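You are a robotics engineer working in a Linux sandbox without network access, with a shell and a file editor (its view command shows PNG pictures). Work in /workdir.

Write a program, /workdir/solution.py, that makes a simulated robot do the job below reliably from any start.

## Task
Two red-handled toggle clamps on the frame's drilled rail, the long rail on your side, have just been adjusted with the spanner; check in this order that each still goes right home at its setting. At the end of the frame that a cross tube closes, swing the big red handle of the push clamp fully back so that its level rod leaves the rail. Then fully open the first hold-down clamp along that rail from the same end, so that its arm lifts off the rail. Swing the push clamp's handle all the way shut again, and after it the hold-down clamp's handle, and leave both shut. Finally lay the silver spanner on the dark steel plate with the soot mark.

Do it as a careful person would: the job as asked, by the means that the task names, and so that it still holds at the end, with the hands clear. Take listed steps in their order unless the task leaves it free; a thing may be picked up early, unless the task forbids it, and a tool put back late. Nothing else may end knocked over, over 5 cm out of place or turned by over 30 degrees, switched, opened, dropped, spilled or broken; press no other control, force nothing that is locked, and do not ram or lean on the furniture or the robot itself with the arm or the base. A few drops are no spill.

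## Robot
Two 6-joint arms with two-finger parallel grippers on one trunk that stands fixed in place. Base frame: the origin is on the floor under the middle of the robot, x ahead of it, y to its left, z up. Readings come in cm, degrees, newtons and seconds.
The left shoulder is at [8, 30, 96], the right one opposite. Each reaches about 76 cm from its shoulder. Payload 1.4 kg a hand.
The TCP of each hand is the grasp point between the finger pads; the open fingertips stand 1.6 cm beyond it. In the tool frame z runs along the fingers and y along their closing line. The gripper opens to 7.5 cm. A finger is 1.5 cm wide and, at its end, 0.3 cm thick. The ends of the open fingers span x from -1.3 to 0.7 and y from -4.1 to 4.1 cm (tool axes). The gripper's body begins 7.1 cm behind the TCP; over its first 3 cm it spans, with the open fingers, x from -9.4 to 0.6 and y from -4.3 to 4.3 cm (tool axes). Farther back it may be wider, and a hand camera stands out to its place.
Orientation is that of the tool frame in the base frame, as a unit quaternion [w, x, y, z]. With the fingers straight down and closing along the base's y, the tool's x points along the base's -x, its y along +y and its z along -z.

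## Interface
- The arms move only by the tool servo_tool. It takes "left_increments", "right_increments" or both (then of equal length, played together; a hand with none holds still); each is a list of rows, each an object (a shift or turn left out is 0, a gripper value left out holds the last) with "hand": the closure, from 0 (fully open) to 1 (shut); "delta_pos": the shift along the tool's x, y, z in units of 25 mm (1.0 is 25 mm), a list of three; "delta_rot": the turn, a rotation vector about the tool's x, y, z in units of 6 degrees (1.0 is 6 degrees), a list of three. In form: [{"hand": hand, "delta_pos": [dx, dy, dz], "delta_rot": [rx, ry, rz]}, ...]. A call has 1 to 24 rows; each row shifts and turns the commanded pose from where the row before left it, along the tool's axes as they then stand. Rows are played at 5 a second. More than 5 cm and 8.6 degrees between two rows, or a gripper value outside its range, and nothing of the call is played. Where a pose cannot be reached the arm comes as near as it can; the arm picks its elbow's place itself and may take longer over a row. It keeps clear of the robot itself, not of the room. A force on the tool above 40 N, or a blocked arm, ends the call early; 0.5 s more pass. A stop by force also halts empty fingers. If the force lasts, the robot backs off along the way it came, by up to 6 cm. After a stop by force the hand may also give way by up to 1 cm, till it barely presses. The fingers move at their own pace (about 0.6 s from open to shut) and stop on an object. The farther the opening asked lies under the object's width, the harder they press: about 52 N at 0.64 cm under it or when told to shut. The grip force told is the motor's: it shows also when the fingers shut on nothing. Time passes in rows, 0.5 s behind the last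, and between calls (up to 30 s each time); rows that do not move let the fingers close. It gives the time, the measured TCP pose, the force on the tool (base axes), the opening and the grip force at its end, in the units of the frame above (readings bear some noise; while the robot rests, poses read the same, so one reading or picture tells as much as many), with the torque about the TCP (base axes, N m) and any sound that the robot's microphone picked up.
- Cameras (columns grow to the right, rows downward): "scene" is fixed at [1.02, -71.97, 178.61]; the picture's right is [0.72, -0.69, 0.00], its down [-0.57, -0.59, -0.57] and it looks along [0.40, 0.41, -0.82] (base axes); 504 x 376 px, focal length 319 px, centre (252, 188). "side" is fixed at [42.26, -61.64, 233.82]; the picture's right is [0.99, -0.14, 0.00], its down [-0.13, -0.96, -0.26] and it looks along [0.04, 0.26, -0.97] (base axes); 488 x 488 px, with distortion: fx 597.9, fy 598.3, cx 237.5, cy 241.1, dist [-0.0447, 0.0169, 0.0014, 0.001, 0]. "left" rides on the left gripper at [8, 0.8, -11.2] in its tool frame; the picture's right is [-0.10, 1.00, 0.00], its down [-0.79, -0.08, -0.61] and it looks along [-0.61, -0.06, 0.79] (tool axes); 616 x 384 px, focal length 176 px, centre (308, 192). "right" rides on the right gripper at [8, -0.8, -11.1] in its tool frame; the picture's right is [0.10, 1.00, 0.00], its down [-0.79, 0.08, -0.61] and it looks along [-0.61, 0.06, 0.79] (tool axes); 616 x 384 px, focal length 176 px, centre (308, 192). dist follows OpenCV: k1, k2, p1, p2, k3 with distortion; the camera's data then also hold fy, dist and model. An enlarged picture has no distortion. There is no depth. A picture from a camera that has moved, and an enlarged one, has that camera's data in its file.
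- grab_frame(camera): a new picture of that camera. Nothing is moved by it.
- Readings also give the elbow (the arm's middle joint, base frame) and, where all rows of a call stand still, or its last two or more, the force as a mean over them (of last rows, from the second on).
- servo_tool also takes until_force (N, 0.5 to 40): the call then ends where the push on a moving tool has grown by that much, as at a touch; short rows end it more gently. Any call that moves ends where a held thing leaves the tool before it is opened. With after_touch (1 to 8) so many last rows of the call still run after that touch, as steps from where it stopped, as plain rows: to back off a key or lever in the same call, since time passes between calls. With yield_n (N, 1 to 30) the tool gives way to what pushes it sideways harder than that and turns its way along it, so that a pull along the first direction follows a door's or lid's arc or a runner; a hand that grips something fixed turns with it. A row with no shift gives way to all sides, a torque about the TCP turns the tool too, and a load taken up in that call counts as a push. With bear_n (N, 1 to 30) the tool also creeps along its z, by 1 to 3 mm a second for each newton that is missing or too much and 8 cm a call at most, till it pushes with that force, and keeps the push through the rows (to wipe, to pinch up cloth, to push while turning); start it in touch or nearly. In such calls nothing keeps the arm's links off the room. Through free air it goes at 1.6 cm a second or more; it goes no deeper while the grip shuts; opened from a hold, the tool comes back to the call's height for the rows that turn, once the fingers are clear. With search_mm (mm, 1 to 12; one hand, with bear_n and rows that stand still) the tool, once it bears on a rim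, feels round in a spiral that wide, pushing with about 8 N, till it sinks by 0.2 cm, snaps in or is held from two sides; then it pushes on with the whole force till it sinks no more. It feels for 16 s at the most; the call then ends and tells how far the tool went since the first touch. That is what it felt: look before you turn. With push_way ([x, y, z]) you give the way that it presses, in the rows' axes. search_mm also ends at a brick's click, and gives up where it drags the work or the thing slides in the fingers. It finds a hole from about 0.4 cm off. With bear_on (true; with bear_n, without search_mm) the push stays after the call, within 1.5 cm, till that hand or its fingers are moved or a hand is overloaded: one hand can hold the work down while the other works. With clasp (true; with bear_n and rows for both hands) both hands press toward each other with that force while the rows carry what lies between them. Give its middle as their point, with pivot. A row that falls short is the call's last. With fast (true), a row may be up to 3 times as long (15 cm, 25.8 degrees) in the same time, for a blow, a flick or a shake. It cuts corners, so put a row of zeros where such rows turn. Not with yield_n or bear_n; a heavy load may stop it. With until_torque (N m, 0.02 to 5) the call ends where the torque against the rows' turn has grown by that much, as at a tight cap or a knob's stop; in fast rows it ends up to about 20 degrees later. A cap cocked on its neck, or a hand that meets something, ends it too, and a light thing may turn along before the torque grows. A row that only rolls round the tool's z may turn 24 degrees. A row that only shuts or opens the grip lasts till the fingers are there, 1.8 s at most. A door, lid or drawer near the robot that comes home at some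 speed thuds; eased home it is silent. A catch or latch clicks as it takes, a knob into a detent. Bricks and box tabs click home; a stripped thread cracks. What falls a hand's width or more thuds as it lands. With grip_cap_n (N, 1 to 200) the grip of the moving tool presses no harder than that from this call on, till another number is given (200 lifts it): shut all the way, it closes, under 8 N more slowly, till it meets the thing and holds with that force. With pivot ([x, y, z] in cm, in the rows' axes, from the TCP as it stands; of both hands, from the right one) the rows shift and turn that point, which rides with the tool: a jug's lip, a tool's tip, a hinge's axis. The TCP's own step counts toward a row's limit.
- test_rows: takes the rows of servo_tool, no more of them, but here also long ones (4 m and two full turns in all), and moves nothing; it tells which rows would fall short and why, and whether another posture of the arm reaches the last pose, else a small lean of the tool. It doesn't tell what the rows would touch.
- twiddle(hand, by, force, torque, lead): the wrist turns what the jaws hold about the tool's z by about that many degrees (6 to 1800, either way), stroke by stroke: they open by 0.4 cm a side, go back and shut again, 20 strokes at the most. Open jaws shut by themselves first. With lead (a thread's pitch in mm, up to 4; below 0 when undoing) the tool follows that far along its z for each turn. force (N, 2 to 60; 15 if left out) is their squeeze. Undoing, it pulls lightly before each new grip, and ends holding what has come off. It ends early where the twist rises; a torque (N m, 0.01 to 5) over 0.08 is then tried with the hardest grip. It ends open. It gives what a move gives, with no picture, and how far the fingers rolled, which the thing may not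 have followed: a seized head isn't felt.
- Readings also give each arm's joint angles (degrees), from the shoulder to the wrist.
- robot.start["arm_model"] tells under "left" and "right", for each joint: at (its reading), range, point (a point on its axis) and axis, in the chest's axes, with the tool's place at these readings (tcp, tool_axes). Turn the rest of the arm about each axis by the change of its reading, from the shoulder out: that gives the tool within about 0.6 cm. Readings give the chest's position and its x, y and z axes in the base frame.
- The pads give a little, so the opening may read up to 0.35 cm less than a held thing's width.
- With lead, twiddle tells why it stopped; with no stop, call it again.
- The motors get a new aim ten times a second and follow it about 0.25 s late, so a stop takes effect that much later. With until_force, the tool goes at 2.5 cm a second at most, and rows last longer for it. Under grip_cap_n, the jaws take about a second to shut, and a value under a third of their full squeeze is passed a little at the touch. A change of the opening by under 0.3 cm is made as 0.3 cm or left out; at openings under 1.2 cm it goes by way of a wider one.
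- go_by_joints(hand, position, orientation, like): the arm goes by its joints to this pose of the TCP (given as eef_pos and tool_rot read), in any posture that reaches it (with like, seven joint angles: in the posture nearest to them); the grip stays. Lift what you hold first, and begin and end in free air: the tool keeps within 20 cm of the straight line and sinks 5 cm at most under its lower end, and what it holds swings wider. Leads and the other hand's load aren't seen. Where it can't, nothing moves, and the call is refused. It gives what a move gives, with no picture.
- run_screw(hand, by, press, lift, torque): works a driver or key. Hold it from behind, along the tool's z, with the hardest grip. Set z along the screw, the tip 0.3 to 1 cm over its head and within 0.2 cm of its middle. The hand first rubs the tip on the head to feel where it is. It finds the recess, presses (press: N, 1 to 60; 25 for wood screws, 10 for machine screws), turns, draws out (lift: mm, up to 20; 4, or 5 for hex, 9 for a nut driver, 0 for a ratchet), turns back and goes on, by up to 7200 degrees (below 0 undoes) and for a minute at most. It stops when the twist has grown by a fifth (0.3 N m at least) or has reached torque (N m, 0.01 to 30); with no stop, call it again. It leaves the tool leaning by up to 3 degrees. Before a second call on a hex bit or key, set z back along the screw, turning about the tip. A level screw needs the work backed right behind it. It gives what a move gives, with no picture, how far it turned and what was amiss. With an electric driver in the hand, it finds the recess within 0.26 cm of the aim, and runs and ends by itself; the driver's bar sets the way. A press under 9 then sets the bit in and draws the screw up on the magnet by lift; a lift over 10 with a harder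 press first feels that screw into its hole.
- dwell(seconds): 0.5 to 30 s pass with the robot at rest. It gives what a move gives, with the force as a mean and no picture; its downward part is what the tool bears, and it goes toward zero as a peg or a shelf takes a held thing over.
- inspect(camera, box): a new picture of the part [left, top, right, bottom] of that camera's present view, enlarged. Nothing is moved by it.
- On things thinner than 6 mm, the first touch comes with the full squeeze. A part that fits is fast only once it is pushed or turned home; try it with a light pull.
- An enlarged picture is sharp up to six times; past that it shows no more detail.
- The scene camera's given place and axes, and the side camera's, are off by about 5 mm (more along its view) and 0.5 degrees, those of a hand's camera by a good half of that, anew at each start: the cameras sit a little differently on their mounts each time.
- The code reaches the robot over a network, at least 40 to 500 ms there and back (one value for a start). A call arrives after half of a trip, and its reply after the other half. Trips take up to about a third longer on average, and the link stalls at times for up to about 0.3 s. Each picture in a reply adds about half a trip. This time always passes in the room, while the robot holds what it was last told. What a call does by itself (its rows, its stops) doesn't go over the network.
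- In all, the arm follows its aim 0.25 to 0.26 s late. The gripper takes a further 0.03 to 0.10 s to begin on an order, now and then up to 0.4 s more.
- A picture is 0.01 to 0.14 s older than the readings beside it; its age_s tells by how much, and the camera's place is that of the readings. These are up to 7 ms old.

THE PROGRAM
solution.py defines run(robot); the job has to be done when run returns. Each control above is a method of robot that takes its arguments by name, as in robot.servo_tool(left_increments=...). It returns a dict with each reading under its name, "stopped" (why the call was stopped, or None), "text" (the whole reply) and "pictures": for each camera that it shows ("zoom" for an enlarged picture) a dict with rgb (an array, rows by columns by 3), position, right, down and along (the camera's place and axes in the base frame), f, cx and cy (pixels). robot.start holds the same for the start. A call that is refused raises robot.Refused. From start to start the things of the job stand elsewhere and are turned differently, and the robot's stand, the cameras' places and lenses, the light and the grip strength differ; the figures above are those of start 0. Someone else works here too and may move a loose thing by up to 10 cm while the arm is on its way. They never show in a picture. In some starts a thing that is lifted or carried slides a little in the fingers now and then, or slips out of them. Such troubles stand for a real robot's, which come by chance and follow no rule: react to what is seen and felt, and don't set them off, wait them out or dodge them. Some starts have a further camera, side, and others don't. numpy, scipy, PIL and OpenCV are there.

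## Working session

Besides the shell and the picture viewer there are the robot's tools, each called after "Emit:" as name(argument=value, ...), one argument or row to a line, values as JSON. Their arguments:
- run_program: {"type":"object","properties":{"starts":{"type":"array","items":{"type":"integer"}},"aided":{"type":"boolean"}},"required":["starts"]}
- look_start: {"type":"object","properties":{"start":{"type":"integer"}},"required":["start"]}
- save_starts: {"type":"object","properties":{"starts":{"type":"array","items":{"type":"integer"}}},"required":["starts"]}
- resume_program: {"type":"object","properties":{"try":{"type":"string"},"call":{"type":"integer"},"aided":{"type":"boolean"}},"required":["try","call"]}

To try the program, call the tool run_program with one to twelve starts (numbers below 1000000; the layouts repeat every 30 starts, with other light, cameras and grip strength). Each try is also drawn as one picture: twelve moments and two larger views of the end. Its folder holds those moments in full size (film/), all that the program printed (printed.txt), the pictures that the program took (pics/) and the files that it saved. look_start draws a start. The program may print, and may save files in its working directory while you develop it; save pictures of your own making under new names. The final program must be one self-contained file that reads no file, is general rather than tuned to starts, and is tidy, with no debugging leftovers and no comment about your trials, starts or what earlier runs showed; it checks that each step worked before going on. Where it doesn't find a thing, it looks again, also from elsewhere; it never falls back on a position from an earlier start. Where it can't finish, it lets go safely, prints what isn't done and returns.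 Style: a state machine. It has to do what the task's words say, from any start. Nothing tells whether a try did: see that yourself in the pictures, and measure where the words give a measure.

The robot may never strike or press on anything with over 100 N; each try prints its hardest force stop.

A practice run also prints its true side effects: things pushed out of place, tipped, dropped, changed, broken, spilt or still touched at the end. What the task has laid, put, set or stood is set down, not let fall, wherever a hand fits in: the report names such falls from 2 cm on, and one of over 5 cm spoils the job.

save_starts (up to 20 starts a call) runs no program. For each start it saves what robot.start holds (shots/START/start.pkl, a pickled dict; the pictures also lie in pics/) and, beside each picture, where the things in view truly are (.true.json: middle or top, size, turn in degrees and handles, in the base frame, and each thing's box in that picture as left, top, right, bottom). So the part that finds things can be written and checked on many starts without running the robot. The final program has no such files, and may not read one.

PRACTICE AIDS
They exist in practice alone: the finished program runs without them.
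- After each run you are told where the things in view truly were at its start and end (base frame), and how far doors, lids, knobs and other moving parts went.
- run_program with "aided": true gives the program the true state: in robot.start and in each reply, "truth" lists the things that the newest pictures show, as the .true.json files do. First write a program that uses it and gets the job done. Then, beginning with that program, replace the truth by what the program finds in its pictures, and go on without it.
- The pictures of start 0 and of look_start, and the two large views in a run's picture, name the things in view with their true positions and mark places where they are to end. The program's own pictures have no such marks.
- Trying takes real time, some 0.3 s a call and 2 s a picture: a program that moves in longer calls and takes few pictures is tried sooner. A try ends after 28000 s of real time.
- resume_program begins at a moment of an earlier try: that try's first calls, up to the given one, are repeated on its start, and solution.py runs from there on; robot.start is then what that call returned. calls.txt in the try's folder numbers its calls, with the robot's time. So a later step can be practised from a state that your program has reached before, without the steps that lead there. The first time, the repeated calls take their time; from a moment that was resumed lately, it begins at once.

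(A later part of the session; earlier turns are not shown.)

View /workdir/v/p.png

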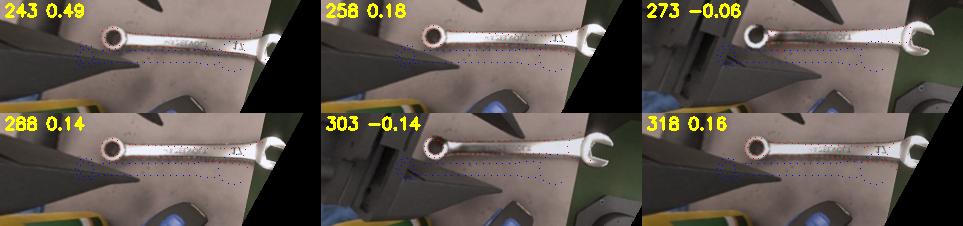

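```bash
cd /workdir/dev; cat harness.py u0.py u1.py sm.py; cat src/00_about.py src/10_geometry.py src/20_cell.py src/30_view.py
```

```text
# ---- dev harness ----
import pickle, time as _t, traceback
np.set_printoptions(precision=2,suppress=True,linewidth=200)
class Spy:
    def __init__(s,robot):
        s._r=robot; s.start=robot.start; s.Refused=robot.Refused; s.T={}; s.n=0; s.log=[]; s.t=0; s.note(robot.start)
    def note(s,r):
        for x in r.get('truth') or []: s.T[x['name']]=x
        s.t=r.get('time_s',s.t)
        if 'right_eef_pos' in r: s.last={k:v for k,v in r.items() if k.startswith(('left','right'))}
    def __getattr__(s,k):
        f=getattr(s._r,k)
        def g(**kw):
            r=f(**kw); s.n+=1; s.note(r)
            if BLIND and kw.get('camera') in('scene','side'):
                for p in r['pictures'].values(): p['rgb']=np.full_like(p['rgb'],90)
            o=[l[:90] for l in r['text'].split('\n') if 'out of reach' in l or 'sound' in l or 'would' in l]
            if r['stopped'] or o: print(f'  [{s.n}]',r['stopped'],o)
            s.log.append(dict(n=s.n,k=k,kw={a:b for a,b in kw.items() if 'incr' not in a},T={a:s.T.get(a) for a in ('near push clamp','drilled rail near clamp','spanner','wide test plate')},read=s.last,t=s.t,text=r['text'] if r['stopped'] or o else ''))
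            return r
        return g
    def ang(s,c): return s.T.get('near push clamp' if c is PUSH else 'drilled rail near clamp',{}).get('now')
SPY=None
def after(owner,name,fn):
    old=getattr(owner,name) if owner else globals()[name]
    def new(*a,**k):
        r=old(*a,**k); fn(r,*a,**k); return r
    if owner: setattr(owner,name,new)
    else: globals()[name]=new
def _ob(r,cell,views,least,target=None):
    if target or VERBOSE: print(f'  [{SPY.n}] obs',views[0].name,' '.join(f'{m:.1f}'.replace('0.','.') for m in r.values()),cell.calibration.state[:3])
after(Cell,'observe',_ob); VERBOSE=False; SHOWN=set()
def _cal(r,cell,arm):
    if arm not in SHOWN: SHOWN.add(arm); print(f'[{SPY.n}] t{SPY.t:.0f} cal',arm.side,cell.calibration.state[:3],cell.calibration.state[cell.calibration.slots[arm.side]].round(1))
after(Cell,'calibrate',_cal)
after(Cell,'plan_stroke',lambda r,*a:print(f'[{SPY.n}] t{SPY.t:.0f}',r[0].side,r[1].clamp.name,round(r[1].start,1),r[1].end,'h',r[1].heading,'roll',r[1].roll,r[1].pitches))
after(Cell,'take_hold',lambda r,c,arm,s,q:print(f'  [{SPY.n}] hold',r,arm.opening,SPY.last[arm.side+'_grasp_force'],'true',SPY.ang(s.clamp)))
after(None,'read_angle',lambda r,v,j,k,c:print(f'  [{SPY.n}] angle {v.name} {r[0]:.1f}+-{r[1]**.5:.1f} m {r[2]:.2f} true',SPY.ang(c)))
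def traced(name):
    old=globals()[name]
    def new(arm,s,*a):
        n=len(SPY.log); r=old(arm,s,*a); k='near push clamp' if s.clamp is PUSH else 'drilled rail near clamp'
        print(' ',name,' '.join(f"{(e['T'][k] or {}).get('now',0):.0f}/{e['read'][arm.side+'_grip_width']:.1f}" for e in SPY.log[n:])); return r
    globals()[name]=new
traced('swing'); traced('lever_over')
_run=run
def run(robot):
    global SPY
    SPY=Spy(robot)
    if NO_SIDE: robot.start['pictures'].pop('side',None)
    t=_t.process_time()
    try: _run(SPY)
    except Exception: traceback.print_exc(file=__import__('sys').stdout)
    print('END calls',SPY.n,'time',SPY.t,'cpu',round(_t.process_time()-t))
    pickle.dump(SPY.log,open('log.pkl','wb')); print(' '*2500)
def _tp(shape):
    t=SPY.T.get('spanner' if shape.name=='spanner' else 'wide test plate')
    return (t['centre'],t['yaw'],t.get('tilt')) if t else ''
after(None,'find_shape',lambda r,v,sh,*a,**k:print(f'  [{SPY.n}] find {sh.name} {v.name} {r[0]:.2f}',origin(r[1])[:2].round(1),round(float(bearing(r[1][:3,0]))),_tp(sh)))
def _nt(t,pl,sp):
    g=t.grip; print(f'[{SPY.n}] t{SPY.t:.0f} transfer c{t.cost:.2f} lean',np.degrees(np.arccos(-g[2,2])).round(),'off',origin(g@shift(.2,0,1.6))[0].round(1),'skew',wrap(bearing(t.way[0][:3,0])-bearing(sp[:3,0])).round(),'to',origin(t.way[-1]).round(1),bearing(t.way[-1][:3,0]).round())
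after(TransferPlanner,'next_transfer',_nt)
def _st(tag):
    def f(r,job):
        a=job.arm; print(f'[{SPY.n}] {tag}>{r.name}',origin(a.pose@shift(.2,0,1.6)).round(1),'w',a.opening,_tp(SPANNER))
    return f
for _n in ('pick_up','carry','set_down'): after(Job,_n,_st(_n))
after(Arm,'touch_down',lambda r,a,p:print(f'  [{SPY.n}] touch',origin(a.pose-p).round(1),[e['read'][a.side+'_eef_pos'][2] for e in SPY.log[-5:]],_tp(SPANNER)))
SHOTS=[]
def _keep(r,v,sh,middle,reach,**k):
    t=SPY.T.get('spanner' if sh.name=='spanner' else 'wide test plate')
    SHOTS.append(dict(n=SPY.n,name=v.name,rgb=v.rgb.astype(np.uint8),pose=v.pose,f=v.f,centre=v.centre,joints=v.joints,shape=sh.name,middle=middle,reach=reach,k=k,r=r,true=t))
    pickle.dump(SHOTS,open('shots.pkl','wb'))
after(None,'find_shape',_keep)
from base import *
def mkview(s):
    v=View.__new__(View); v.name=s['name']; v.rgb=s['rgb'].astype(np.float32); v.pose=v.given=s['pose']; v.f=s['f']; v.centre=s['centre']; v.joints=s['joints']; v.size=np.array(v.rgb.shape[1::-1]); return v
def tpose(t): return shift(*t['centre'][:2],BENCH)@turn(Z,t['yaw'])
def flat(v,middle,reach,z=0.5,S=SCALE):
    x,y=np.meshgrid(*(np.arange(-side*S,side*S+1)/S for side in reach))
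    px=v.project(carry(middle,np.dstack([x,y,np.full_like(x,z)])))
    return (sample(v.rgb,px)*v.holds(px)[...,None]).astype(np.uint8)
def draw(im,middle,reach,pose,shape,col,S=SCALE):
    p=shape.edges[::4,0]; l=carry(np.linalg.inv(middle)@pose,np.c_[p.real,p.imag,0*p.real])[:,:2]
    for q in (l+reach)*S: cv2.circle(im,(int(round(q[0])),int(round(q[1]))),0,col,1)
    return im
from u0 import *
ims=[]
S=[s for s in pickle.load(open(f'../runs/034_start150000/shots.pkl','rb')) if s['shape']=='spanner' and s['k'] and s['reach'][0]>5]
for s in S:
    v=mkview(s); m=s['middle']; r=(20,7); f=find_shape(v,SPANNER,m,(10,10),range(-15,16,3)); print(round(f[0],2),origin(np.linalg.inv(m)@f[1]),bearing((np.linalg.inv(m)@f[1])[:3,0]).round())
    im=flat(v,m,r,S=8); draw(im,m,r,f[1],SPANNER,(255,0,0),8); draw(im,m,r,m,SPANNER,(0,0,255),8); 
    ims.append(label(im,f"{s['n']} {s['r'][0]:.2f}"))
save('p',tile(ims,3))
import sys,glob,re
for d in sorted(glob.glob(f'/workdir/runs/{sys.argv[1]}_start*'),key=lambda d:int(d.split('start')[-1])):
    t=[l.rstrip() for l in open(d+'/printed.txt') if l.strip()]; o=[]
    for l in t:
        if m:=re.search(r'\] t\d+ (\w)\w+ (\w)\S+ clamp (\S+) (\S+) h (\S+) roll (\S+)',l): o.append(f' {m[1]}{m[2].upper()}'+(f'h{m[5]}' if m[5]!='0' else ''))
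        elif 'hold False' in l: o.append('!w'+l.split()[3])
        elif m:=re.search(r'angle (\w+) (\S+)\+-(\S+) m (\S+) true (\S+)',l):
            a=float(m[2]); tr=a if m[5]=='None' else float(m[5])
            if not o[-1].startswith('>') or m[5]=='None': o.append(f'>{tr:.0f}')
            if abs(a-tr)>2 or float(m[4])<.6 or m[1] in('left','right'): o.append(f'>({m[1]} {a:.0f}±{m[3]} m{m[4]})')
        elif m:=re.search(r'find (\w)\w+ (\w+) (\S+) \[\s*(\S+)\s+(\S+?)\s*\] \S+ ?(?:\(\[(\S+), (\S+),)?',l):
            e=((float(m[4])-float(m[6]))**2+(float(m[5])-float(m[7]))**2)**.5 if m[6] else 0
            o.append(f' {m[1].upper() if m[2]=="right" else m[1]}{m[3][1:]}'+(f'*{e:.0f}' if e>2.5 else ''))
        elif m:=re.search(r'transfer (\S+) lean (\d+)\S* off (\S+) skew (\S+)',l): o.append(f' T[{m[1]} l{m[2]} o{m[3]} s{float(m[4]):.0f}]')
        elif m:=re.search(r'(pick_up|carry|set_down)>(\w).* w (\S+)',l): o.append(f' {m[1][:4]}>{m[2]}'+(f'{m[3]}' if m[1]!='set_down' else ''))
        elif m:=re.search(r'touch \[.* (\S+?) ?\] \[',l): o.append(f' z{m[1]}')
        elif 'blocked' in l: o.append('b')
        elif re.search(r'obs |swing|lever_over|hold True|\] t\d+ cal|^Both',l): pass
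        elif l.startswith('END'): o.append(' '+l[4:])
        else: o.append('\n   '+l[:130]+'\n')
    print(d.split('start')[-1]+':'+''.join(o))
"""Checks two toggle clamps of a welding jig, then lays the spanner on the sooty plate.

The jig is found by its red grips, which also serve to calibrate the cameras and the arms. Each handle
is led along its arc till it stands, and its angle is then measured in a picture. The spanner and the
plate are found by their outlines. Job, at the end, is the state machine that runs it all.
"""
from collections import Counter, defaultdict
from contextlib import suppress
from dataclasses import dataclass, replace
from enum import Enum
from itertools import compress, permutations, product

import cv2
import numpy as np
from scipy.linalg import block_diag
from scipy.spatial.transform import Rotation

# ---------------------------------------------------------------------------------------------
# Geometry. Lengths are in cm and angles in degrees; a pose is a 4 x 4 matrix or an array of them.
# ---------------------------------------------------------------------------------------------

X, Y, Z = 0, 1, 2


def about(axis, deg):
    """Rotation matrices about a coordinate axis."""
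    a = np.radians(np.asarray(deg, float))
    i, j = (axis + 1) % 3, (axis + 2) % 3
    m = np.zeros(a.shape + (3, 3))
    m[..., axis, axis] = 1
    m[..., i, i] = m[..., j, j] = np.cos(a)
    m[..., j, i], m[..., i, j] = np.sin(a), -np.sin(a)
    return m


def pose_of(place=(0, 0, 0), axes=np.eye(3)):
    place = np.asarray(place, float)
    pose = np.zeros(np.broadcast_shapes(place.shape[:-1], axes.shape[:-2]) + (4, 4))
    pose[..., :3, :3], pose[..., :3, 3], pose[..., 3, 3] = axes, place, 1
    return pose


def shift(x=0.0, y=0.0, z=0.0):
    return pose_of(np.stack(np.broadcast_arrays(x, y, z), -1))


def turn(axis, deg):
    return pose_of(axes=about(axis, deg))


def origin(pose):
    return pose[..., :3, 3]


def carry(pose, points):
    """Points given in the frame of a pose, in the frame around it."""
    return points @ np.swapaxes(pose[..., :3, :3], -1, -2) + pose[..., None, :3, 3]


def spin(vector):
    return Rotation.from_rotvec(vector, degrees=True).as_matrix()


def spin_vector(axes):
    return Rotation.from_matrix(axes).as_rotvec(degrees=True)


def gap(pose, base):
    """Shift and rotation vector, in the outer axes, that lead from base to pose."""
    return np.r_[origin(pose) - origin(base), spin_vector(pose[:3, :3] @ base[:3, :3].T)]


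def nudged(pose, step):
    return pose_of(origin(pose) + step[:3], spin(step[3:]) @ pose[..., :3, :3])


def motion(step):
    return pose_of(step[:3], spin(step[3:6]))


def bearing(vector):
    return np.degrees(np.arctan2(vector[..., 1], vector[..., 0]))


def wrap(deg):
    return (np.asarray(deg) + 180) % 360 - 180


def norm(vectors):
    return np.linalg.norm(vectors, axis=-1)


# ---------------------------------------------------------------------------------------------
# The welding jig, in its own frame: the origin is on the floor under the push clamp's hinge,
# x points at the drilled rail and y along it, away from the closed end.
# ---------------------------------------------------------------------------------------------

@dataclass(frozen=True, eq=False)
class Clamp:
    """A toggle clamp's handle. Its red grip runs along x of root; sections are (distance, width, height).

    It is hard to move below the angle stiff; elsewhere force (N) at pinch_at on the grip is enough.
    """
    name: str
    hinge: tuple
    root: np.ndarray
    sections: tuple
    sense: int
    travel: float
    stiff: float
    pinch_at: float
    force: float
    facing: float = 0.0

    def grip(self, angle):
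        """Pose of the grip's root when the handle is opened by that angle."""
        return pose_of(self.hinge, about(Z, self.facing) @ about(Y, self.sense * np.asarray(angle))) @ self.root

    def vertices(self, angle):
        octagon = [(a * y, b * z) for y, z in ((0.5, 0.36), (0.38, 0.5)) for a, b in product((-1, 1), repeat=2)]
        return carry(self.grip(angle), np.array([(x, y * w, z * h) for x, w, h in self.sections for y, z in octagon]))

    def balls(self, angle):
        line = np.linspace(self.hinge, origin(self.grip(angle) @ shift(self.sections[-1][0] - 1.2)), 8)
        return np.c_[line, np.full(len(line), 1.2)]


PUSH = Clamp('push clamp', (0, 0, 90.2), shift(6.33, 0, 4.42) @ turn(Y, -33.5),
             ((0, 1.2, 1.82), (3.6, 1.2, 2.22), (7.15, 1.15, 2.02), (7.6, 1.1, 1.36), (7.75, 0.7, 0.85)),
             sense=-1, travel=115, stiff=0, pinch_at=5.2, force=11)
HOLD = Clamp('hold-down clamp', (10.9, 28.0, 95.6), shift(-2.22, 0, 0.61) @ turn(Y, 180),
             ((0, 1.4, 0.72), (1.6, 1.77, 0.85), (3.5, 1.63, 0.8), (3.82, 1.4, 0.78), (4.1, 0.74, 0.6)),
             sense=1, travel=62, stiff=7, pinch_at=2.8, force=8)
CLAMPS = (PUSH, HOLD,
          replace(PUSH, name='far push clamp', hinge=(0, 52.4, 90.2)),
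          replace(HOLD, name='far hold-down clamp', hinge=(10.9, 78.2, 95.6)),
          replace(HOLD, name='end tube clamp', hinge=(29.8, 8.6, 95.6), facing=-90),
          replace(HOLD, name='cross tube clamp', hinge=(30.4, 60.7, 95.6), facing=-90),
          replace(HOLD, name='plain rail clamp', hinge=(50.6, 27.9, 95.6), facing=180))

BENCH = 76.0
BENCH_EDGE = -12.5
SIDE_BENCH, SIDE_BENCH_REACH = (-13, -24), (37, 15)
RED = 0.17

# Room that the arms keep out of, as lower and upper corners.
JIG_BOXES = np.array([
    [(16.9, -11, 0), (60, 150, 95)],            # rails, tubes and end stops
    [(26, -2, 0), (60, 150, 99.5)],             # clamps beyond the drilled rail
    *[[(-0.7, y - 2.3, 0), (17, y + 2.3, 92.5)] for y in (0, 52.4)],      # push clamps' bodies
    *[[(9.7, y - 2.2, 0), (20.3, y + 2.2, 94)] for y in (28, 78.2)],      # hold-down clamps' bases
    *[[(13, y - 1, 0), (20.3, y + 1, 103.5)] for y in (28, 78.2)],        # their arms, raised or not
    [(-70, -90, 0), (-10, -36.3, 80.5)],        # tools at the back of the side bench
    [(-16.3, -52, 0), (-10, -33.2, 82.5)],      # mallet's head
    [(-50, -25, 0), (-43, -18, 82.5)],          # tape measure
    [(-46, -22, 0), (-41.3, -17, 82.5)],
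    [(-70, -36, 0), (-43.2, -28, 97.5)],          # spray bottles
    [(-70, -26, 0), (-51, -15, 97.5)],
])
UNKNOWN_BOXES = np.array([[(40, -200, 0), (300, 200, 103.5)]])
ROBOT_BOXES = np.array([
    [(-8, -44, 77.5), (15.3, 44, 85.5)],        # chest
    [(-5, -4, 0), (3, 4, 200)],                 # mast
    *[[(1, y - 5, 80), (12, y + 5, 100)] for y in (-30, 30)],             # shoulders
])


def box_distance(points, boxes):
    beyond = np.maximum(boxes[:, 0] - points[..., None, :], points[..., None, :] - boxes[:, 1])
    return (norm(np.maximum(beyond, 0)) + np.minimum(beyond.max(-1), 0)).min(-1)


def ball_distance(points, balls):
    return (norm(points[..., None, :] - balls[..., None, :, :3]) - balls[..., None, :, 3]).min(-1)


# ---------------------------------------------------------------------------------------------
# Seeing the clamps
# ---------------------------------------------------------------------------------------------

class View:
    """A picture and its camera's pose. A hand camera's view also holds the arm's joint readings."""

    def __init__(self, name, picture, joints=None):
        self.name, self.joints = name, joints
        self.rgb = np.asarray(picture['rgb'], np.float32)
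        self.given = pose_of(picture['position'], np.array([picture[k] for k in ('right', 'down', 'along')]).T)
        self.pose = self.given
        self.f = picture['f']
        self.centre = np.array([picture['cx'], picture['cy']]) - 0.5
        self.size = np.array(self.rgb.shape[1::-1])
        r, g, b = cv2.split(cv2.GaussianBlur(self.rgb, (0, 0), 0.6))
        self.red = (r - np.maximum(g, b) - np.abs(g - b)) / (r + 25)

    def lens(self, points):
        """Pixels of points in the camera's frame."""
        return self.centre + self.f * points[..., :2] / np.maximum(points[..., 2:], 1e-3)

    def project(self, points):
        return self.lens(carry(np.linalg.inv(self.pose), points))

    def holds(self, pixels):
        return ((pixels > 1) & (pixels < self.size - 2)).all(-1)

    def shows(self, pixels):
        """Which pixels lie in the picture and beside the gripper."""
        return self.holds(pixels) & ((self.joints is None) | beside_gripper((pixels - self.centre) / self.f))

    def at_height(self, pixels, z):
        """Where the rays through those pixels that look down meet a level plane."""
        rays = np.c_[(pixels - self.centre) / self.f, np.ones(len(pixels))] @ self.pose[:3, :3].T
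        rays = rays[rays[:, 2] < 0]
        return origin(self.pose) + rays * ((z - origin(self.pose)[2]) / rays[:, 2:])

    def red_spots(self):
        _, _, stats, centres = cv2.connectedComponentsWithStats((self.red > RED).astype(np.uint8))
        areas = stats[1:, cv2.CC_STAT_AREA]
        return centres[1:][[i for i in np.argsort(-areas)[:24] if areas[i] >= 6]]


def beside_gripper(slopes):
    """Whether a hand camera's rays (right and down, over along) pass the wedge that the gripper fills."""
    return np.abs(slopes[..., 0]) > np.minimum(2 * slopes[..., 1] + 0.65, 0.8)


def sample(image, pixels):
    return cv2.remap(image, np.clip(pixels, -9, 9999).astype(np.float32), None, cv2.INTER_LINEAR,
                     borderMode=cv2.BORDER_REPLICATE)


def silhouette(pixels, count=48):
    """Evenly spaced points round a convex body, as blends of its vertices, and their outward normals."""
    ring = cv2.convexHull(pixels.astype(np.float32), returnPoints=False)[:, 0]
    sides = pixels[np.roll(ring, -1)] - pixels[ring]
    run = np.r_[0, np.cumsum(norm(sides))]
    share, side = np.modf(np.interp((np.arange(count) + 0.5) / count * run[-1], run, np.arange(len(run))))
    side = side.astype(int)
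    blend = np.zeros((count, len(pixels)))
    blend[np.arange(count), ring[side]] = 1 - share
    blend[np.arange(count), np.roll(ring, -1)[side]] += share
    return blend, sides[side, ::-1] * [1, -1] / norm(sides[side])[:, None]


def red_edges(view, pixels, normals, reach):
    """How far along each normal the nearest edge from red to not red lies; inf where there is none."""
    steps = np.linspace(-reach, reach, 41)
    profile = sample(view.red, pixels[:, None] + steps[:, None] * normals[:, None])
    profile = profile - np.clip(0.5 * profile.max(1, keepdims=True), RED, 0.3)
    falls = (profile[:, :-1] > 0) & (profile[:, 1:] <= 0)
    places = steps[:-1] + (steps[1] - steps[0]) * profile[:, :-1] / np.maximum(-np.diff(profile), 1e-6)
    places = np.where(falls, places, np.inf)
    return places[np.arange(len(places)), np.abs(places).argmin(1)]
```

```bash
cd /workdir/dev; cat src/32_fit.py src/50_kinematics.py src/52_room.py src/54_arm.py; ls /workdir /workdir/runs 2>/dev/null | tail -30
```

```text
def match_outline(view, outline, normals, leaps, tolerance):
    """Finds a grip's outline where expected or a leap away: offsets along the normals, and their weights."""
    size = np.sqrt(cv2.contourArea(outline.astype(np.float32)))
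    found = []
    for leap in np.r_[[[0, 0]], leaps]:
        offsets = red_edges(view, outline + leap, normals, 2 + 0.3 * size)
        weights = np.exp(-(offsets / (0.7 + tolerance * size)) ** 2)
        found.append((np.where(weights > 0, offsets, 0) + normals @ leap, weights))
    return max(found, key=lambda match: match[1].sum())


@dataclass
class Fit:
    """How the jig (shift and turn in the camera's frame) and one handle's angle differ from what was expected."""
    change: np.ndarray
    covariance: np.ndarray
    matches: dict


def fit_grips(views, sight, covariance, angles, target):
    """Lays the grips' outlines on those in one camera's views, the nearest first.

    sight is the jig's expected pose in the camera's frame; the target's handle may turn as well.
    """
    def vertices(clamp, change):
        return carry(motion(change) @ sight, clamp.vertices(angles[clamp] + change[6] * (clamp is target)))

    change, prior, terms = np.zeros(7), np.linalg.inv(covariance), {}
    spots = {view: view.red_spots() for view in views}
    for sweep, clamp in product(range(5), sorted(angles, key=lambda clamp: norm(vertices(clamp, change)).min())):
        points = np.array([vertices(clamp, change + step) for step in 0.01 * np.eye(8, 7, -1)])
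        for view in views:
            terms.pop((clamp, view), None)
            pixels = view.lens(points)
            if (view.holds if clamp is target else view.shows)(pixels[0]).mean() < 0.6 or points[0, :, 2].min() < 3:
                continue
            blend, normals = silhouette(pixels[0])
            outline, flow = blend @ pixels[0], blend @ (pixels[1:] - pixels[0]) / 0.01
            drift = flow.mean(1)
            scatter = drift.T @ np.linalg.solve(prior + sum(term[0] for term in terms.values()), drift) + np.eye(2)
            leaps = spots[view] - outline.mean(0)
            likely = (leaps @ np.linalg.inv(scatter) * leaps).sum(1) < (16 if sweep < 2 else 0)
            offsets, weights = match_outline(view, outline, normals, leaps[likely], 0.15 if sweep < 2 else 0.05)
            noise = np.hypot(0.5, 0.04 * view.f / points[0, :, 2].mean())
            slopes = (flow * normals).sum(-1)
            weighted = slopes * weights * np.clip(4 * weights.mean() - 1.4, 0, 1) / (8 * noise ** 2)
            terms[clamp, view] = weighted @ slopes.T, weighted @ (offsets + change @ slopes), weights.mean()
        covariance = np.linalg.inv(prior + sum(term[0] for term in terms.values()))
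        change = covariance @ sum((term[1] for term in terms.values()), np.zeros(7))
    matches = {clamp: max(terms.get((clamp, view), (0, 0, 0))[2] for view in views) for clamp in angles}
    return Fit(change, covariance, matches)


def read_angle(view, sight, covariance, clamp):
    """A handle's angle, its variance and how well the grip's outline matches there."""
    def match(angle):
        pixels = view.lens(carry(sight, clamp.vertices(angle)))
        blend, normals = silhouette(pixels)
        return match_outline(view, blend @ pixels, normals, np.zeros((0, 2)), 0.15)[1].sum()

    guess = max(np.arange(0, clamp.travel + 2, 2), key=match)
    fit = fit_grips([view], sight, block_diag(covariance, 25), {clamp: guess}, clamp)
    return guess + fit.change[6], fit.covariance[6, 6], fit.matches[clamp]


class Calibration:
    """Kalman filter for the jig's place, how each camera sits on its mount and the joints' offsets."""

    def __init__(self, jig, cameras, models):
        spreads = {'jig': (4, 4, 8)}
        spreads.update({name: (0.5, 0.5, 1.0, 0.5, 0.5, 0.5) for name in cameras})
        spreads.update({side: (0.3, 0.3, 0.6, 0.3, 0.3, 0.3, 1, 1, 1, 3, 3, 3.5) for side in models})
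        ends = np.cumsum([len(spread) for spread in spreads.values()])
        self.slots = {name: slice(end - len(spreads[name]), end) for name, end in zip(spreads, ends)}
        self.state = np.r_[origin(jig)[:2], bearing(jig[:3, X]), np.zeros(ends[-1] - 3)]
        self.covariance = np.diag(np.concatenate(list(spreads.values())) ** 2)
        self.models = models

    def jig(self, step=0):
        x, y, yaw = (self.state + step)[self.slots['jig']]
        return shift(x, y) @ turn(Z, yaw)

    def offsets(self, side):
        return self.state[self.slots[side]][6:]

    def camera(self, view, step=0):
        errors = (self.state + step)[self.slots[view.name]]
        pose = view.given @ motion(errors)
        if view.joints is None:
            return pose
        true, read = self.models[view.name].forward(np.array([view.joints + errors[6:], view.joints]))
        return true @ np.linalg.inv(read) @ pose

    def expect(self, view):
        """The jig's pose in the view's camera frame, its covariance and how it changes with the state."""
        sight, *moved = [np.linalg.inv(self.camera(view, step)) @ self.jig(step)
                         for step in 0.01 * np.eye(len(self.state) + 1, len(self.state), -1)]
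        slopes = np.array([gap(pose @ np.linalg.inv(sight), np.eye(4)) for pose in moved]).T / 0.01
        play = np.repeat((0.02, 0.01) if view.joints is None else (0.1, 0.2), 3)
        return sight, slopes @ self.covariance @ slopes.T + np.diag(play ** 2), slopes

    def observe(self, views, angles, least, target=None):
        """Learns from one camera's views, if their grips match well enough; tells how well each matches."""
        sight, covariance, slopes = self.expect(views[0])
        fit = fit_grips(views, sight, block_diag(covariance, 1 if angles.get(target) else 0.01), angles, target)
        change = fit.change[:6]
        if sum(fit.matches.values()) < least or change @ np.linalg.solve(covariance, change) > 40:
            return dict.fromkeys(angles, 0)
        gain = self.covariance @ slopes.T @ np.linalg.inv(covariance)
        self.state = self.state + gain @ change
        self.covariance = self.covariance - gain @ (covariance - fit.covariance[:6, :6]) @ gain.T
        return fit.matches


def guess_jig(view):
    """Poses of the jig that put two red spots on the two clamps' grips, those that explain most spots first."""
    grips = np.array([clamp.vertices(0).mean(0) for clamp in CLAMPS])
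    spots = view.at_height(view.red_spots(), grips[:, 2].mean())
    spots = spots[norm(spots[:, :2]) < 160]
    slack = 2.5 if view.joints is None else 6
    guesses = []
    for first, second in permutations(spots, 2):
        jig = turn(Z, bearing(second - first) - bearing(grips[1] - grips[0]))
        jig = shift(*((first + second) / 2 - carry(jig, grips[:2]).mean(0))[:2]) @ jig
        misses = norm(carry(jig, grips)[:, None] - spots).min(1)
        if misses[0] < slack and origin(np.linalg.inv(jig))[0] < 0:
            guesses.append((np.minimum(misses, 2.5 * slack).sum(), jig))
    return [jig for _, jig in sorted(guesses, key=lambda guess: guess[0])[:3]]


# ---------------------------------------------------------------------------------------------
# The arms
# ---------------------------------------------------------------------------------------------

# Balls (x, y, z, radius) that cover each link, in its own frame.
UPPER_ARM = np.array([(0, 0, 13, 4.5), (0, 0, 20, 4.5), (0, 0, 26.4, 5)])
FOREARM = np.array([(-5, 0, 4, 4.5), (-6, 0, 9, 3.7), (-6, 0, 14, 3.5), (-6, 0, 19, 3.5), (-6, 0, 24.5, 4)])
WRIST = np.array([(0, 0, 7.4, 3.7), (-6.5, 0, 7.4, 3.7)])
PALM = np.array([(-4.4, 0, -12.5, 3.3), (3.5, 0, -12.4, 1.3), (8.7, 0, -12.3, 2.2),
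                 *[(x, y, -7.5, 2.7) for x in (-8, -2) for y in (-3.6, 0, 3.6)]])
FINGERS = np.array([(x, side * y, z, r) for side in (-1, 1)
                    for x, y, z, r in ((-0.3, 2.3, 0.7, 1.0), (-1.1, 2.6, -1.5, 1.7), (-5, 3, -3.6, 1.7))])
STIFFNESS = np.array([80, 80, 80, 10, 10, 10])  # N m per radian
LEAST_BEND = 8


class Kinematics:
    """Closed-form model of one arm: a yaw joint, three pitch joints, wrist yaw and roll.

    offsets are the true joint angles less their readings.
    """

    def __init__(self, start, side):
        model = start['arm_model'][side]
        at, axes, points, ranges = (np.delete(np.array(model[k], float), 2, 0)
                                    for k in ('at', 'axis', 'point', 'range'))
        chest = np.array(start['chest position'])
        points, tcp = points + chest, np.array(model['tcp']) + chest
        mirror = np.sign(axes[0][2])
        sign, zero = np.array([mirror, 1, 1, 1, mirror, mirror]), np.array([0, 0, 0, 0, 90, 0])
        frames = self.frames((at - zero) * sign)
        self.base = points[0]
        self.links = [frames[i].T @ (points[i + 1] - points[i]) * [i < 3, 0, 1] for i in range(4)]
        self.links.append(frames[5].T @ (tcp - points[3] - frames[3] @ self.links[3]))
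        self.ranges = np.sort((ranges.T - zero) * sign, axis=0) + [[1], [-1]]
        self.ranges[0, 2] = LEAST_BEND - np.degrees(np.arctan2(self.links[2][0], self.links[2][2]))
        self.offsets = np.zeros(6)

    def limited(self, q):
        return np.clip(q, *self.ranges + self.offsets)

    @staticmethod
    def frames(q):
        out, frame = [], np.eye(3)
        for i, axis in enumerate((Z, Y, Y, Y, X, Z)):
            frame = frame @ about(axis, q[..., i])
            out.append(frame)
        return out

    def chain(self, q):
        """Places of the shoulder, elbow, wrist pitch joint, wrist centre and TCP, and the links' axes."""
        frames, places, place = self.frames(q), [], self.base
        for frame, link in zip(frames[:4] + frames[5:], self.links):
            place = place + frame @ link
            places.append(place)
        return places, frames

    def forward(self, q):
        places, frames = self.chain(q)
        return pose_of(places[-1], frames[-1])

    def inverse(self, pose):
        """Elbow-up joint angles of poses, and how many degrees they stay inside the joints' ranges."""
        shoulder, upper, fore, wrist, hand = self.links
        centre = origin(pose) - pose[..., :3, :3] @ hand - self.base
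        yaw = bearing(centre)
        local = about(Z, -yaw) @ pose[..., :3, :3]
        pitch = np.arctan2(local[..., 0, 2], local[..., 2, 2])
        side = -np.arcsin(np.clip(local[..., 1, 2], -1, 1))
        roll = np.arctan2(local[..., 1, 0], local[..., 1, 1])
        out = norm(centre[..., :2]) - shoulder[0] - wrist[2] * np.sin(pitch)
        up = centre[..., 2] - shoulder[2] - wrist[2] * np.cos(pitch)
        a, b, span = norm(upper), norm(fore), np.hypot(out, up)
        bend = np.arccos(np.clip((span ** 2 - a * a - b * b) / (2 * a * b), -1, 1))
        lean = np.arctan2(out, up) - np.arctan2(b * np.sin(bend), a + b * np.cos(bend))
        first = lean - np.arctan2(upper[0], upper[2])
        second = lean + bend - np.arctan2(fore[0], fore[2]) - first
        q = wrap(np.degrees(np.stack([np.radians(yaw), first, second, pitch - first - second, side, roll], -1)))
        room = np.minimum(q - self.offsets - self.ranges[0], self.ranges[1] + self.offsets - q).min(-1)
        return q, room - 10 * np.maximum(span - a - b, 0)

    def pushing(self, pose, force):
        """The pose to command so that the soft joints exert that force (N) while the tool is at pose."""
        q = self.inverse(pose)[0]
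        places, frames = self.chain(q)
        axes = np.array([frame[:, axis] for frame, axis in zip(frames, (Z, Y, Y, Y, X, Z))])
        levers = (places[4] - [self.base, *places[:4], places[3]]) / 100
        return self.forward(self.limited(q + np.degrees(np.cross(axes, levers) @ force / STIFFNESS)))

    def balls(self, q):
        """The balls of the upper arm, forearm, wrist, palm and fingers, in that order."""
        places, frames = self.chain(q)
        parts = (UPPER_ARM, 0, 1), (FOREARM, 1, 2), (WRIST, 2, 3), (PALM, 4, 5), (FINGERS, 4, 5)
        centres = np.concatenate([carry(pose_of(places[i], frames[k]), part[:, :3]) for part, i, k in parts], -2)
        radii = np.concatenate([part[:, 3:] for part, _, _ in parts])
        return np.concatenate([centres, np.broadcast_to(radii, centres.shape[:-1] + (1,))], -1)


class Room:
    """What one arm has to keep clear of. Till the jig is found, that is everything ahead that is as low as it."""

    def __init__(self, model, jig, balls):
        self.model, self.jig, self.balls = model, jig, balls

    def distance(self, points):
        """From the jig and from what stands on the bench."""
        if self.jig is None:
            return box_distance(points, UNKNOWN_BOXES)
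        return box_distance(carry(np.linalg.inv(self.jig), points), JIG_BOXES)

    def clearance(self, q, touching=False):
        """The arm's least distance from anything; touching lets the fingers meet the bench and the handles."""
        balls = self.model.balls(q)
        inner, outer = balls[..., :len(UPPER_ARM) + 3, :], balls[..., len(UPPER_ARM) + 2:, :]
        points, hand = outer[..., :3], slice(-len(PALM) - len(FINGERS), None)
        free = np.minimum(points[..., 2] - BENCH, ball_distance(points, self.balls))
        if touching:
            free[..., -len(FINGERS):] = np.inf
        free[..., hand] = np.minimum(free[..., hand], ball_distance(points[..., hand, :], inner))
        free = np.minimum(free, np.minimum(self.distance(points), box_distance(points, ROBOT_BOXES)))
        wrist = balls[..., len(UPPER_ARM) + len(FOREARM), :3] - self.model.base
        from_yaw_axis = (wrist * about(Z, q[..., 0])[..., X]).sum(-1)
        return np.minimum((free - outer[..., 3]).min(-1), from_yaw_axis - 4)

    def strain(self, poses, touching=False, spare=3):
        """0 for poses with joint range and clearance to spare, 1 or more for those that can't be taken."""
        q, room = self.model.inverse(poses)
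        strain = np.clip(1 - room / 16, 0, 9) ** 2
        near = room > -5
        strain[near] += np.clip(1 - self.clearance(q[near], touching) / spare, 0, 9) ** 2
        return strain

    def route(self, start, goal):
        """Joint angles along the clearest short way: straight, or with the arm raised or drawn in on the way."""
        lifts = np.array([(0, -shoulder, elbow, 0, 0, 0) for shoulder, elbow in
                          ((0, 0), (10, 0), (25, 0), (45, 0), (30, 30), (60, 50), (0, -20), (10, -45))])
        ends = self.clearance(np.array([start, goal]))
        wanted = np.interp(np.arange(40), [0, 4, 35, 39], np.minimum([ends[0], 5, 5, ends[1]], 5))
        best = None
        for first, last in product(start + lifts, goal + lifts):
            corners = self.model.limited(np.array([start, first, last, goal]))
            corners[1:3, 2] = np.maximum(corners[1:3, 2], 35)
            run = np.r_[0, np.cumsum(np.abs(np.diff(corners, axis=0)).max(1) + 1e-6)]
            way = np.stack([np.interp(np.linspace(0, run[-1], 40), run, joint) for joint in corners.T], -1)
            lack = np.maximum(wanted - self.clearance(way), 0).max()
            if best is None or lack + run[-1] / 200 < best[0]:
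                best = lack + run[-1] / 200, corners, way
        _, corners, way = best
        if self.clearance(way).min() < min(0.5, ends.min() - 0.5):
            raise Setback('no free way for the arm')
        return np.concatenate([np.linspace(a, b, int(np.abs(b - a).max() / 4) + 2)[1:]
                               for a, b in zip(corners, corners[1:])])


class Arm:
    """Moves one arm. Poses are true ones, but for commanded, which is in terms of the readings."""

    def __init__(self, robot, side):
        self.robot, self.side = robot, side
        self.model = Kinematics(robot.start, side)
        self.outward = np.sign(self.model.base[1])
        self.commanded = self.read(robot.start)
        self.first_view = View(side, robot.start['pictures'][side], self.joints)
        self.camera = np.linalg.inv(self.commanded) @ self.first_view.given

    def read(self, reply):
        quaternion = np.roll(reply[f'{self.side}_tool_rot'], -1)
        pose = pose_of(reply[f'{self.side}_eef_pos'], Rotation.from_quat(quaternion).as_matrix())
        self.joints, self.opening = self.model.inverse(pose)[0], reply[f'{self.side}_grip_width']
        return pose

    @property
    def q(self):
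        return self.joints + self.model.offsets

    @property
    def pose(self):
        return self.model.forward(self.q)

    @property
    def aim(self):
        return self.model.forward(self.model.inverse(self.commanded)[0] + self.model.offsets)

    def servo(self, rows, **options):
        reply = self.robot.servo_tool(**{f'{self.side}_increments': rows}, **options)
        pose = self.read(reply)
        cut_short = 'out of reach' in reply['text']
        if not reply['stopped'] and not cut_short:
            return True
        self.commanded = pose
        if not reply['stopped']:
            # Only a stop makes the commanded pose the measured one; here it has to be asked for.
            with suppress(self.robot.Refused):
                self.read(self.robot.go_by_joints(hand=self.side, position=reply[f'{self.side}_eef_pos'],
                                                  orientation=reply[f'{self.side}_tool_rot'],
                                                  like=reply[f'{self.side}_joint angles']))
        return False

    def play(self, poses, pace=4.5):
        """Commands the poses one after another, at most pace cm a row; tells whether all rows ran."""
        rows, trail = [], [self.commanded]
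        for q in self.model.limited(self.model.inverse(np.array(poses))[0]):
            step = gap(self.model.forward(q - self.model.offsets), trail[-1])
            count = int(max(norm(step[:3]) / pace, norm(step[3:]) / min(4 * pace, 8))) + 1
            for _ in range(count):
                inward = trail[-1][:3, :3].T / count
                rows.append({'delta_pos': (inward @ step[:3] / 2.5).tolist(),
                             'delta_rot': (inward @ step[3:] / 6).tolist()})
                trail.append(nudged(trail[-1], step / count))
        for first in range(0, len(rows), 24):
            if not self.servo(rows[first:first + 24]):
                return False
            self.commanded = trail[min(first + 24, len(rows))]
        return True

    def move(self, poses, pace=4.5):
        if not self.play(poses, pace):
            raise Setback(f'the {self.side} arm was stopped on its way')

    def settle(self, pose, within=0.2):
        """Goes straight to a pose nearby, and makes up for what friction and sag leave undone."""
        for attempt in range(5):
            miss = gap(pose, self.pose)
            aim = nudged(self.aim, miss * (0.8 if attempt else 1))
            if norm(miss[:3]) < within and norm(miss[3:]) < 10 * within or norm(origin(aim - pose)) > 2:
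                return
            self.move([aim], pace=1.2)

    def touch_down(self, pose):
        """Lowers the tool onto the surface expected at the pose, till the soft arm no longer follows its aim."""
        self.settle(shift(z=1.5) @ pose, within=0.3)
        heights = []
        while len(heights) < 14 and self.play([shift(z=-0.4) @ self.aim]):
            heights.append(self.pose[2, 3] - pose[2, 3])
            landed = len(heights) > 3 and heights[-4] - 0.35 < heights[-1] < 0.7
            if landed or heights[-1] < -1.5 or self.pose[2, 3] - self.aim[2, 3] > 1.3:
                self.move([shift(z=0.4) @ self.aim])
                return

    def set_fingers(self, opening, force=200):
        if not any(self.servo([{'hand': 1 - opening / 7.5}, {}, {}], grip_cap_n=force) for _ in range(3)):
            raise Setback(f'the {self.side} fingers were stopped')

    def relax(self):
        """Takes the load off whatever the hand holds or presses on."""
        self.play([self.pose], pace=2)


029_start81027
029_start84028
029_start87029
030_start48003
030_start69020
030_start72022
030_start84028
031_start72022
031_start84028
032_start120022
032_start123021
032_start126013
032_start129003
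032_start132005
032_start135006
032_start138025
032_start141017
032_start144009
032_start147029
033_start150000
033_start153001
033_start156002
033_start159004
033_start162007
033_start165008
033_start168010
033_start171011
033_start174012
033_start177014
034_start150000
```

```bash
cd /workdir/dev; grep -v '^ *$' ../runs/034_start150000/printed.txt | cut -c1-200 | head -90; cat base.py; tail -5 ../solution.py
```

```text
[46] t110 cal right [ 58.54 -32.01  -0.07] [ 0.2  0.2  0.3  0.1  1.4  1.   0.3  0.7 -0.7  0.9 -1.5 -3.9]
  [49] obs scene .9 .0 .0 .0 .0 .0 .0 [ 58.5  -32.05  -0.07]
  [50] obs scene .0 1.0 .0 .0 .0 .0 .0 [ 58.49 -32.06  -0.08]
  [51] obs side 1.0 .0 .0 .0 .0 .0 .0 [ 58.48 -32.11  -0.11]
  [52] obs side .0 1.0 .0 .0 .0 .0 .0 [ 58.48 -32.16  -0.15]
[52] t118 right push clamp 0.0 115 h 0 roll 0 (30, 30)
  [57] obs right .0 .0 .0 .0 .0 .0 .0 [ 58.48 -32.16  -0.15]
  [63] hold True 1.15 30.7 true -0.0
  swing 2/1.1 6/1.1 11/1.1 17/1.1 23/1.1 28/1.1 34/1.1 40/1.1 46/1.1 53/1.1 60/1.1 67/1.1 74/1.1 82/1.1 88/1.1 95/1.1 105/1.1 115/1.1 115/1.1 115/1.1 115/1.1 115/1.1 115/1.1
  [91] angle scene 115.3+-0.2 m 0.96 true 115.0
  [92] angle side 115.4+-0.7 m 0.99 true 115.0
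[92] t179 right hold-down clamp 0.0 18 h 0 roll -90 None
  [97] obs right .0 .0 .0 .0 .0 .0 .0 [ 58.48 -32.16  -0.15]
  [100] hold True 0.79 52.0 true -0.0
  lever_over 0/0.8 8/0.8 12/0.8 16/0.8
  [110] angle scene 16.1+-0.5 m 0.98 true 16.5
  [111] angle side 16.2+-0.9 m 0.98 true 16.5
[111] t215 right hold-down clamp 16.1 62 h 0 roll 0 (20, 20)
  [116] obs right .0 .0 .0 .0 .0 .0 .0 [ 58.48 -32.16  -0.15]
  [120] hold True 1.69 31.7 true 16.5
  swing 18/1.7 19/1.7 19/1.7 21/1.7 34/1.7 44/1.7 54/1.7 62/1.6 62/1.6 62/1.6 62/1.6 62/1.6
  [138] angle scene 61.6+-0.5 m 0.83 true 62.0
  [139] angle side 61.4+-0.5 m 0.98 true 62.0
[139] t260 right push clamp 115.0 0 h 0 roll 0 (30, 30)
  [143] obs right .0 .0 .0 .0 .0 .0 .0 [ 58.48 -32.16  -0.15]
  [150] hold True 1.15 32.6 true 115.0
  [172] stopped in row 2 (right hand): the arm was blocked (hand on something outside); the commanded pose is now the measured one []
  swing 113/1.1 111/1.1 108/1.1 103/1.1 96/1.1 88/1.1 81/1.1 72/1.1 65/1.1 58/1.1 50/1.1 43/1.1 36/1.1 29/1.1 22/1.1 15/1.1 7/1.1 1/1.1 1/1.1 -0/1.1 -0/1.1 -0/1.1 -0/1.1
  [178] angle scene -0.1+-0.6 m 0.89 true -0.0
  [179] angle side -0.0+-0.5 m 0.97 true -0.0
[179] t320 right hold-down clamp 61.5 0 h 0 roll 0 (20, 20)
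  [183] obs right .0 .8 .6 .0 .9 .0 .0 [ 58.48 -32.34  -0.14]
  [187] hold True 1.69 31.0 true 61.9
  [198] stopped in row 2 (right hand): the arm was blocked (hand on something outside); the commanded pose is now the measured one []
  [199] stopped in row 6 (right hand): the arm was blocked (hand on something outside); the commanded pose is now the measured one []
  swing 61/1.7 59/1.7 56/1.7 52/1.7 45/1.7 36/1.7 28/1.7 12/1.7 8/1.7 6/1.7 7/1.7 7/1.7
  [205] angle scene 6.4+-0.6 m 0.98 true 6.7
  [206] angle side 6.6+-1.1 m 0.98 true 6.7
[206] t363 right hold-down clamp 6.5 -10 h 0 roll 90 None
  [211] obs right .0 .0 .0 .0 .0 .0 .0 [ 58.48 -32.34  -0.14]
  [215] hold True 0.76 51.7 true 6.2
  lever_over 6/0.8 -0/0.8 -0/0.9 -0/1.1
  [225] angle scene -0.1+-0.6 m 0.98 true -0.0
  [226] angle side 0.1+-1.1 m 0.97 true -0.0
  [227] find plate scene 0.80 [ 67.4 -46. ] 147 ([67.5, -46.3, 76.2], -32.0, 0)
  [228] find plate side 0.73 [ 67.6 -46.2] 147 ([67.5, -46.3, 76.2], -32.0, 0)
  [232] find plate right 0.79 [ 66.6 -46. ] 150 ([67.5, -46.3, 76.2], -32.0, 0)
  [233] find spanner scene 0.63 [ 23.  -52.9] 81 ([22.7, -53.3, 76.4], 79.0, 1)
  [234] find spanner side 0.69 [ 23.  -53.3] 78 ([22.7, -53.3, 76.4], 79.0, 1)
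  [239] find spanner right 0.71 [ 20.4 -56.4] 78 ([22.7, -53.3, 76.4], 79.0, 1)
[239] t434 transfer c1.64 lean 0.0 off 2.0 skew 22.0 to [ 46.4 -51.8  76. ] 160.0
  [243] find spanner right 0.29 [ 21.7 -55.3] 78 ([22.7, -53.3, 76.4], 79.0, 1)
  [243] find spanner right 0.49 [ 22.4 -51.1] 75 ([22.7, -53.3, 76.4], 79.0, 1)
[243] pick_up>SURVEY_BENCH [ 21.  -54.7  82.3] w 4.54 ([22.7, -53.3, 76.4], 79.0, 1)
  [247] find plate right 0.80 [ 66.7 -45.6] 150 ([67.5, -46.3, 76.2], -32.0, 0)
  [248] find spanner scene 0.64 [ 23.  -52.9] 81 ([22.7, -53.3, 76.4], 79.0, 1)
  [249] find spanner side 0.68 [ 23.  -53.3] 78 ([22.7, -53.3, 76.4], 79.0, 1)
  [254] find spanner right 0.73 [ 20.  -56.2] 81 ([22.7, -53.3, 76.4], 79.0, 1)
[254] t476 transfer c2.92 lean 0.0 off 2.0 skew 22.0 to [ 46.4 -51.8  76. ] 160.0
  [258] find spanner right 0.15 [ 19.7 -58. ] 84 ([22.7, -53.3, 76.4], 79.0, 1)
  [258] find spanner right 0.18 [ 21.8 -51.7] 78 ([22.7, -53.3, 76.4], 79.0, 1)
[258] pick_up>SURVEY_BENCH [ 20.4 -54.5  82.6] w 4.54 ([22.7, -53.3, 76.4], 79.0, 1)
  [262] find plate right 0.80 [ 66.7 -45.6] 150 ([67.5, -46.3, 76.2], -32.0, 0)
  [263] find spanner scene 0.64 [ 23.  -52.9] 81 ([22.7, -53.3, 76.4], 79.0, 1)
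  [264] find spanner side 0.59 [ 23.  -53.3] 78 ([22.7, -53.3, 76.4], 79.0, 1)
  [269] find spanner right 0.73 [ 20.  -56.4] 81 ([22.7, -53.3, 76.4], 79.0, 1)
[269] t518 transfer c3.15 lean 25.0 off 4.0 skew 22.0 to [ 34.4 -54.8  76. ] 140.0
  [273] find spanner right -0.08 [ 19.8 -55.6] 84 ([22.7, -53.3, 76.4], 79.0, 1)
  [273] find spanner right -0.06 [ 19.8 -55.6] 84 ([22.7, -53.3, 76.4], 79.0, 1)
[273] pick_up>SURVEY_BENCH [ 20.7 -52.4  82.5] w 4.54 ([22.7, -53.3, 76.4], 79.0, 1)
  [277] find plate right 0.80 [ 66.7 -45.6] 150 ([67.5, -46.3, 76.2], -32.0, 0)
  [278] find spanner scene 0.64 [ 23.  -52.9] 81 ([22.7, -53.3, 76.4], 79.0, 1)
  [279] find spanner side 0.69 [ 23.  -53.3] 78 ([22.7, -53.3, 76.4], 79.0, 1)
  [284] find spanner right 0.73 [ 20.  -56.2] 81 ([22.7, -53.3, 76.4], 79.0, 1)
[284] t559 transfer c3.62 lean 0.0 off 2.0 skew 22.0 to [ 46.4 -51.8  76. ] 160.0
  [288] find spanner right 0.14 [ 19.8 -57.4] 84 ([22.7, -53.3, 76.4], 79.0, 1)
  [288] find spanner right 0.14 [ 18.6 -65.1] 81 ([22.7, -53.3, 76.4], 79.0, 1)
[288] pick_up>SURVEY_BENCH [ 20.4 -54.3  82.5] w 4.54 ([22.7, -53.3, 76.4], 79.0, 1)
  [292] find plate right 0.80 [ 66.7 -45.6] 150 ([67.5, -46.3, 76.2], -32.0, 0)
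  [293] find spanner scene 0.64 [ 23.  -52.9] 81 ([22.7, -53.3, 76.4], 79.0, 1)
  [294] find spanner side 0.69 [ 23.  -53.3] 78 ([22.7, -53.3, 76.4], 79.0, 1)
  [299] find spanner right 0.76 [ 19.8 -56.4] 81 ([22.7, -53.3, 76.4], 79.0, 1)
[299] t601 transfer c4.05 lean 25.0 off 4.0 skew 22.0 to [ 34.4 -54.8  76. ] 140.0
  [303] find spanner right -0.15 [ 19.9 -57.3] 84 ([22.7, -53.3, 76.4], 79.0, 1)
  [303] find spanner right -0.14 [ 19.9 -57.3] 84 ([22.7, -53.3, 76.4], 79.0, 1)
[303] pick_up>SURVEY_BENCH [ 20.3 -52.2  82.6] w 4.54 ([22.7, -53.3, 76.4], 79.0, 1)
  [307] find plate right 0.80 [ 66.7 -45.6] 150 ([67.5, -46.3, 76.2], -32.0, 0)
  [308] find spanner scene 0.63 [ 23.  -52.9] 81 ([22.7, -53.3, 76.4], 79.0, 1)
  [309] find spanner side 0.61 [ 23.  -53.3] 78 ([22.7, -53.3, 76.4], 79.0, 1)
  [314] find spanner right 0.73 [ 19.8 -56.4] 81 ([22.7, -53.3, 76.4], 79.0, 1)
from common import *
import time,sys
for f in sorted(glob.glob('/workdir/dev/src/[1-8]*.py')): exec(compile(open(f).read(),f,'exec'))
np.set_printoptions(precision=2,suppress=True,linewidth=200)
def true_jig(T):
    P=np.array(T['near push clamp']['pivot']); a=-np.array(T['near push clamp']['axis']); u=np.cross(a,[0,0,1])
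    return shift(P[0],P[1])@turn(Z,bearing(u))
def pose_from(st,side):
    return pose_of(st[side+'_eef_pos'],Rotation.from_quat(np.roll(st[side+'_tool_rot'],-1)).as_matrix())
def run_views(run,s):
    L=runlog(run); K={k:Kinematics(load(s%30),k) for k in ('right','left')}; out=[]
    for e in L.values():
        if 'pic' in e:
            n=e['kw']['camera']; v=View(n,pic(e['pic']),K[n].inverse(pose_from(e['read'],n))[0] if n in K else None)
            v.e=e; v.angles=dict.fromkeys(CLAMPS,0.); 
            for c,k in ((PUSH,'near push clamp'),(HOLD,'drilled rail near clamp')): v.angles[c]=(e['T'].get(k) or {}).get('now',0)
            out.append(v)
    return out,K
    t=SPY.T.get('spanner' if sh.name=='spanner' else 'wide test plate')
    SHOTS.append(dict(n=SPY.n,name=v.name,rgb=v.rgb.astype(np.uint8),pose=v.pose,f=v.f,centre=v.centre,joints=v.joints,shape=sh.name,middle=middle,reach=reach,k=k,r=r,true=t))
    pickle.dump(SHOTS,open('shots.pkl','wb'))
after(None,'find_shape',_keep)
MOST_VISITS[State.SURVEY_BENCH]=6
```

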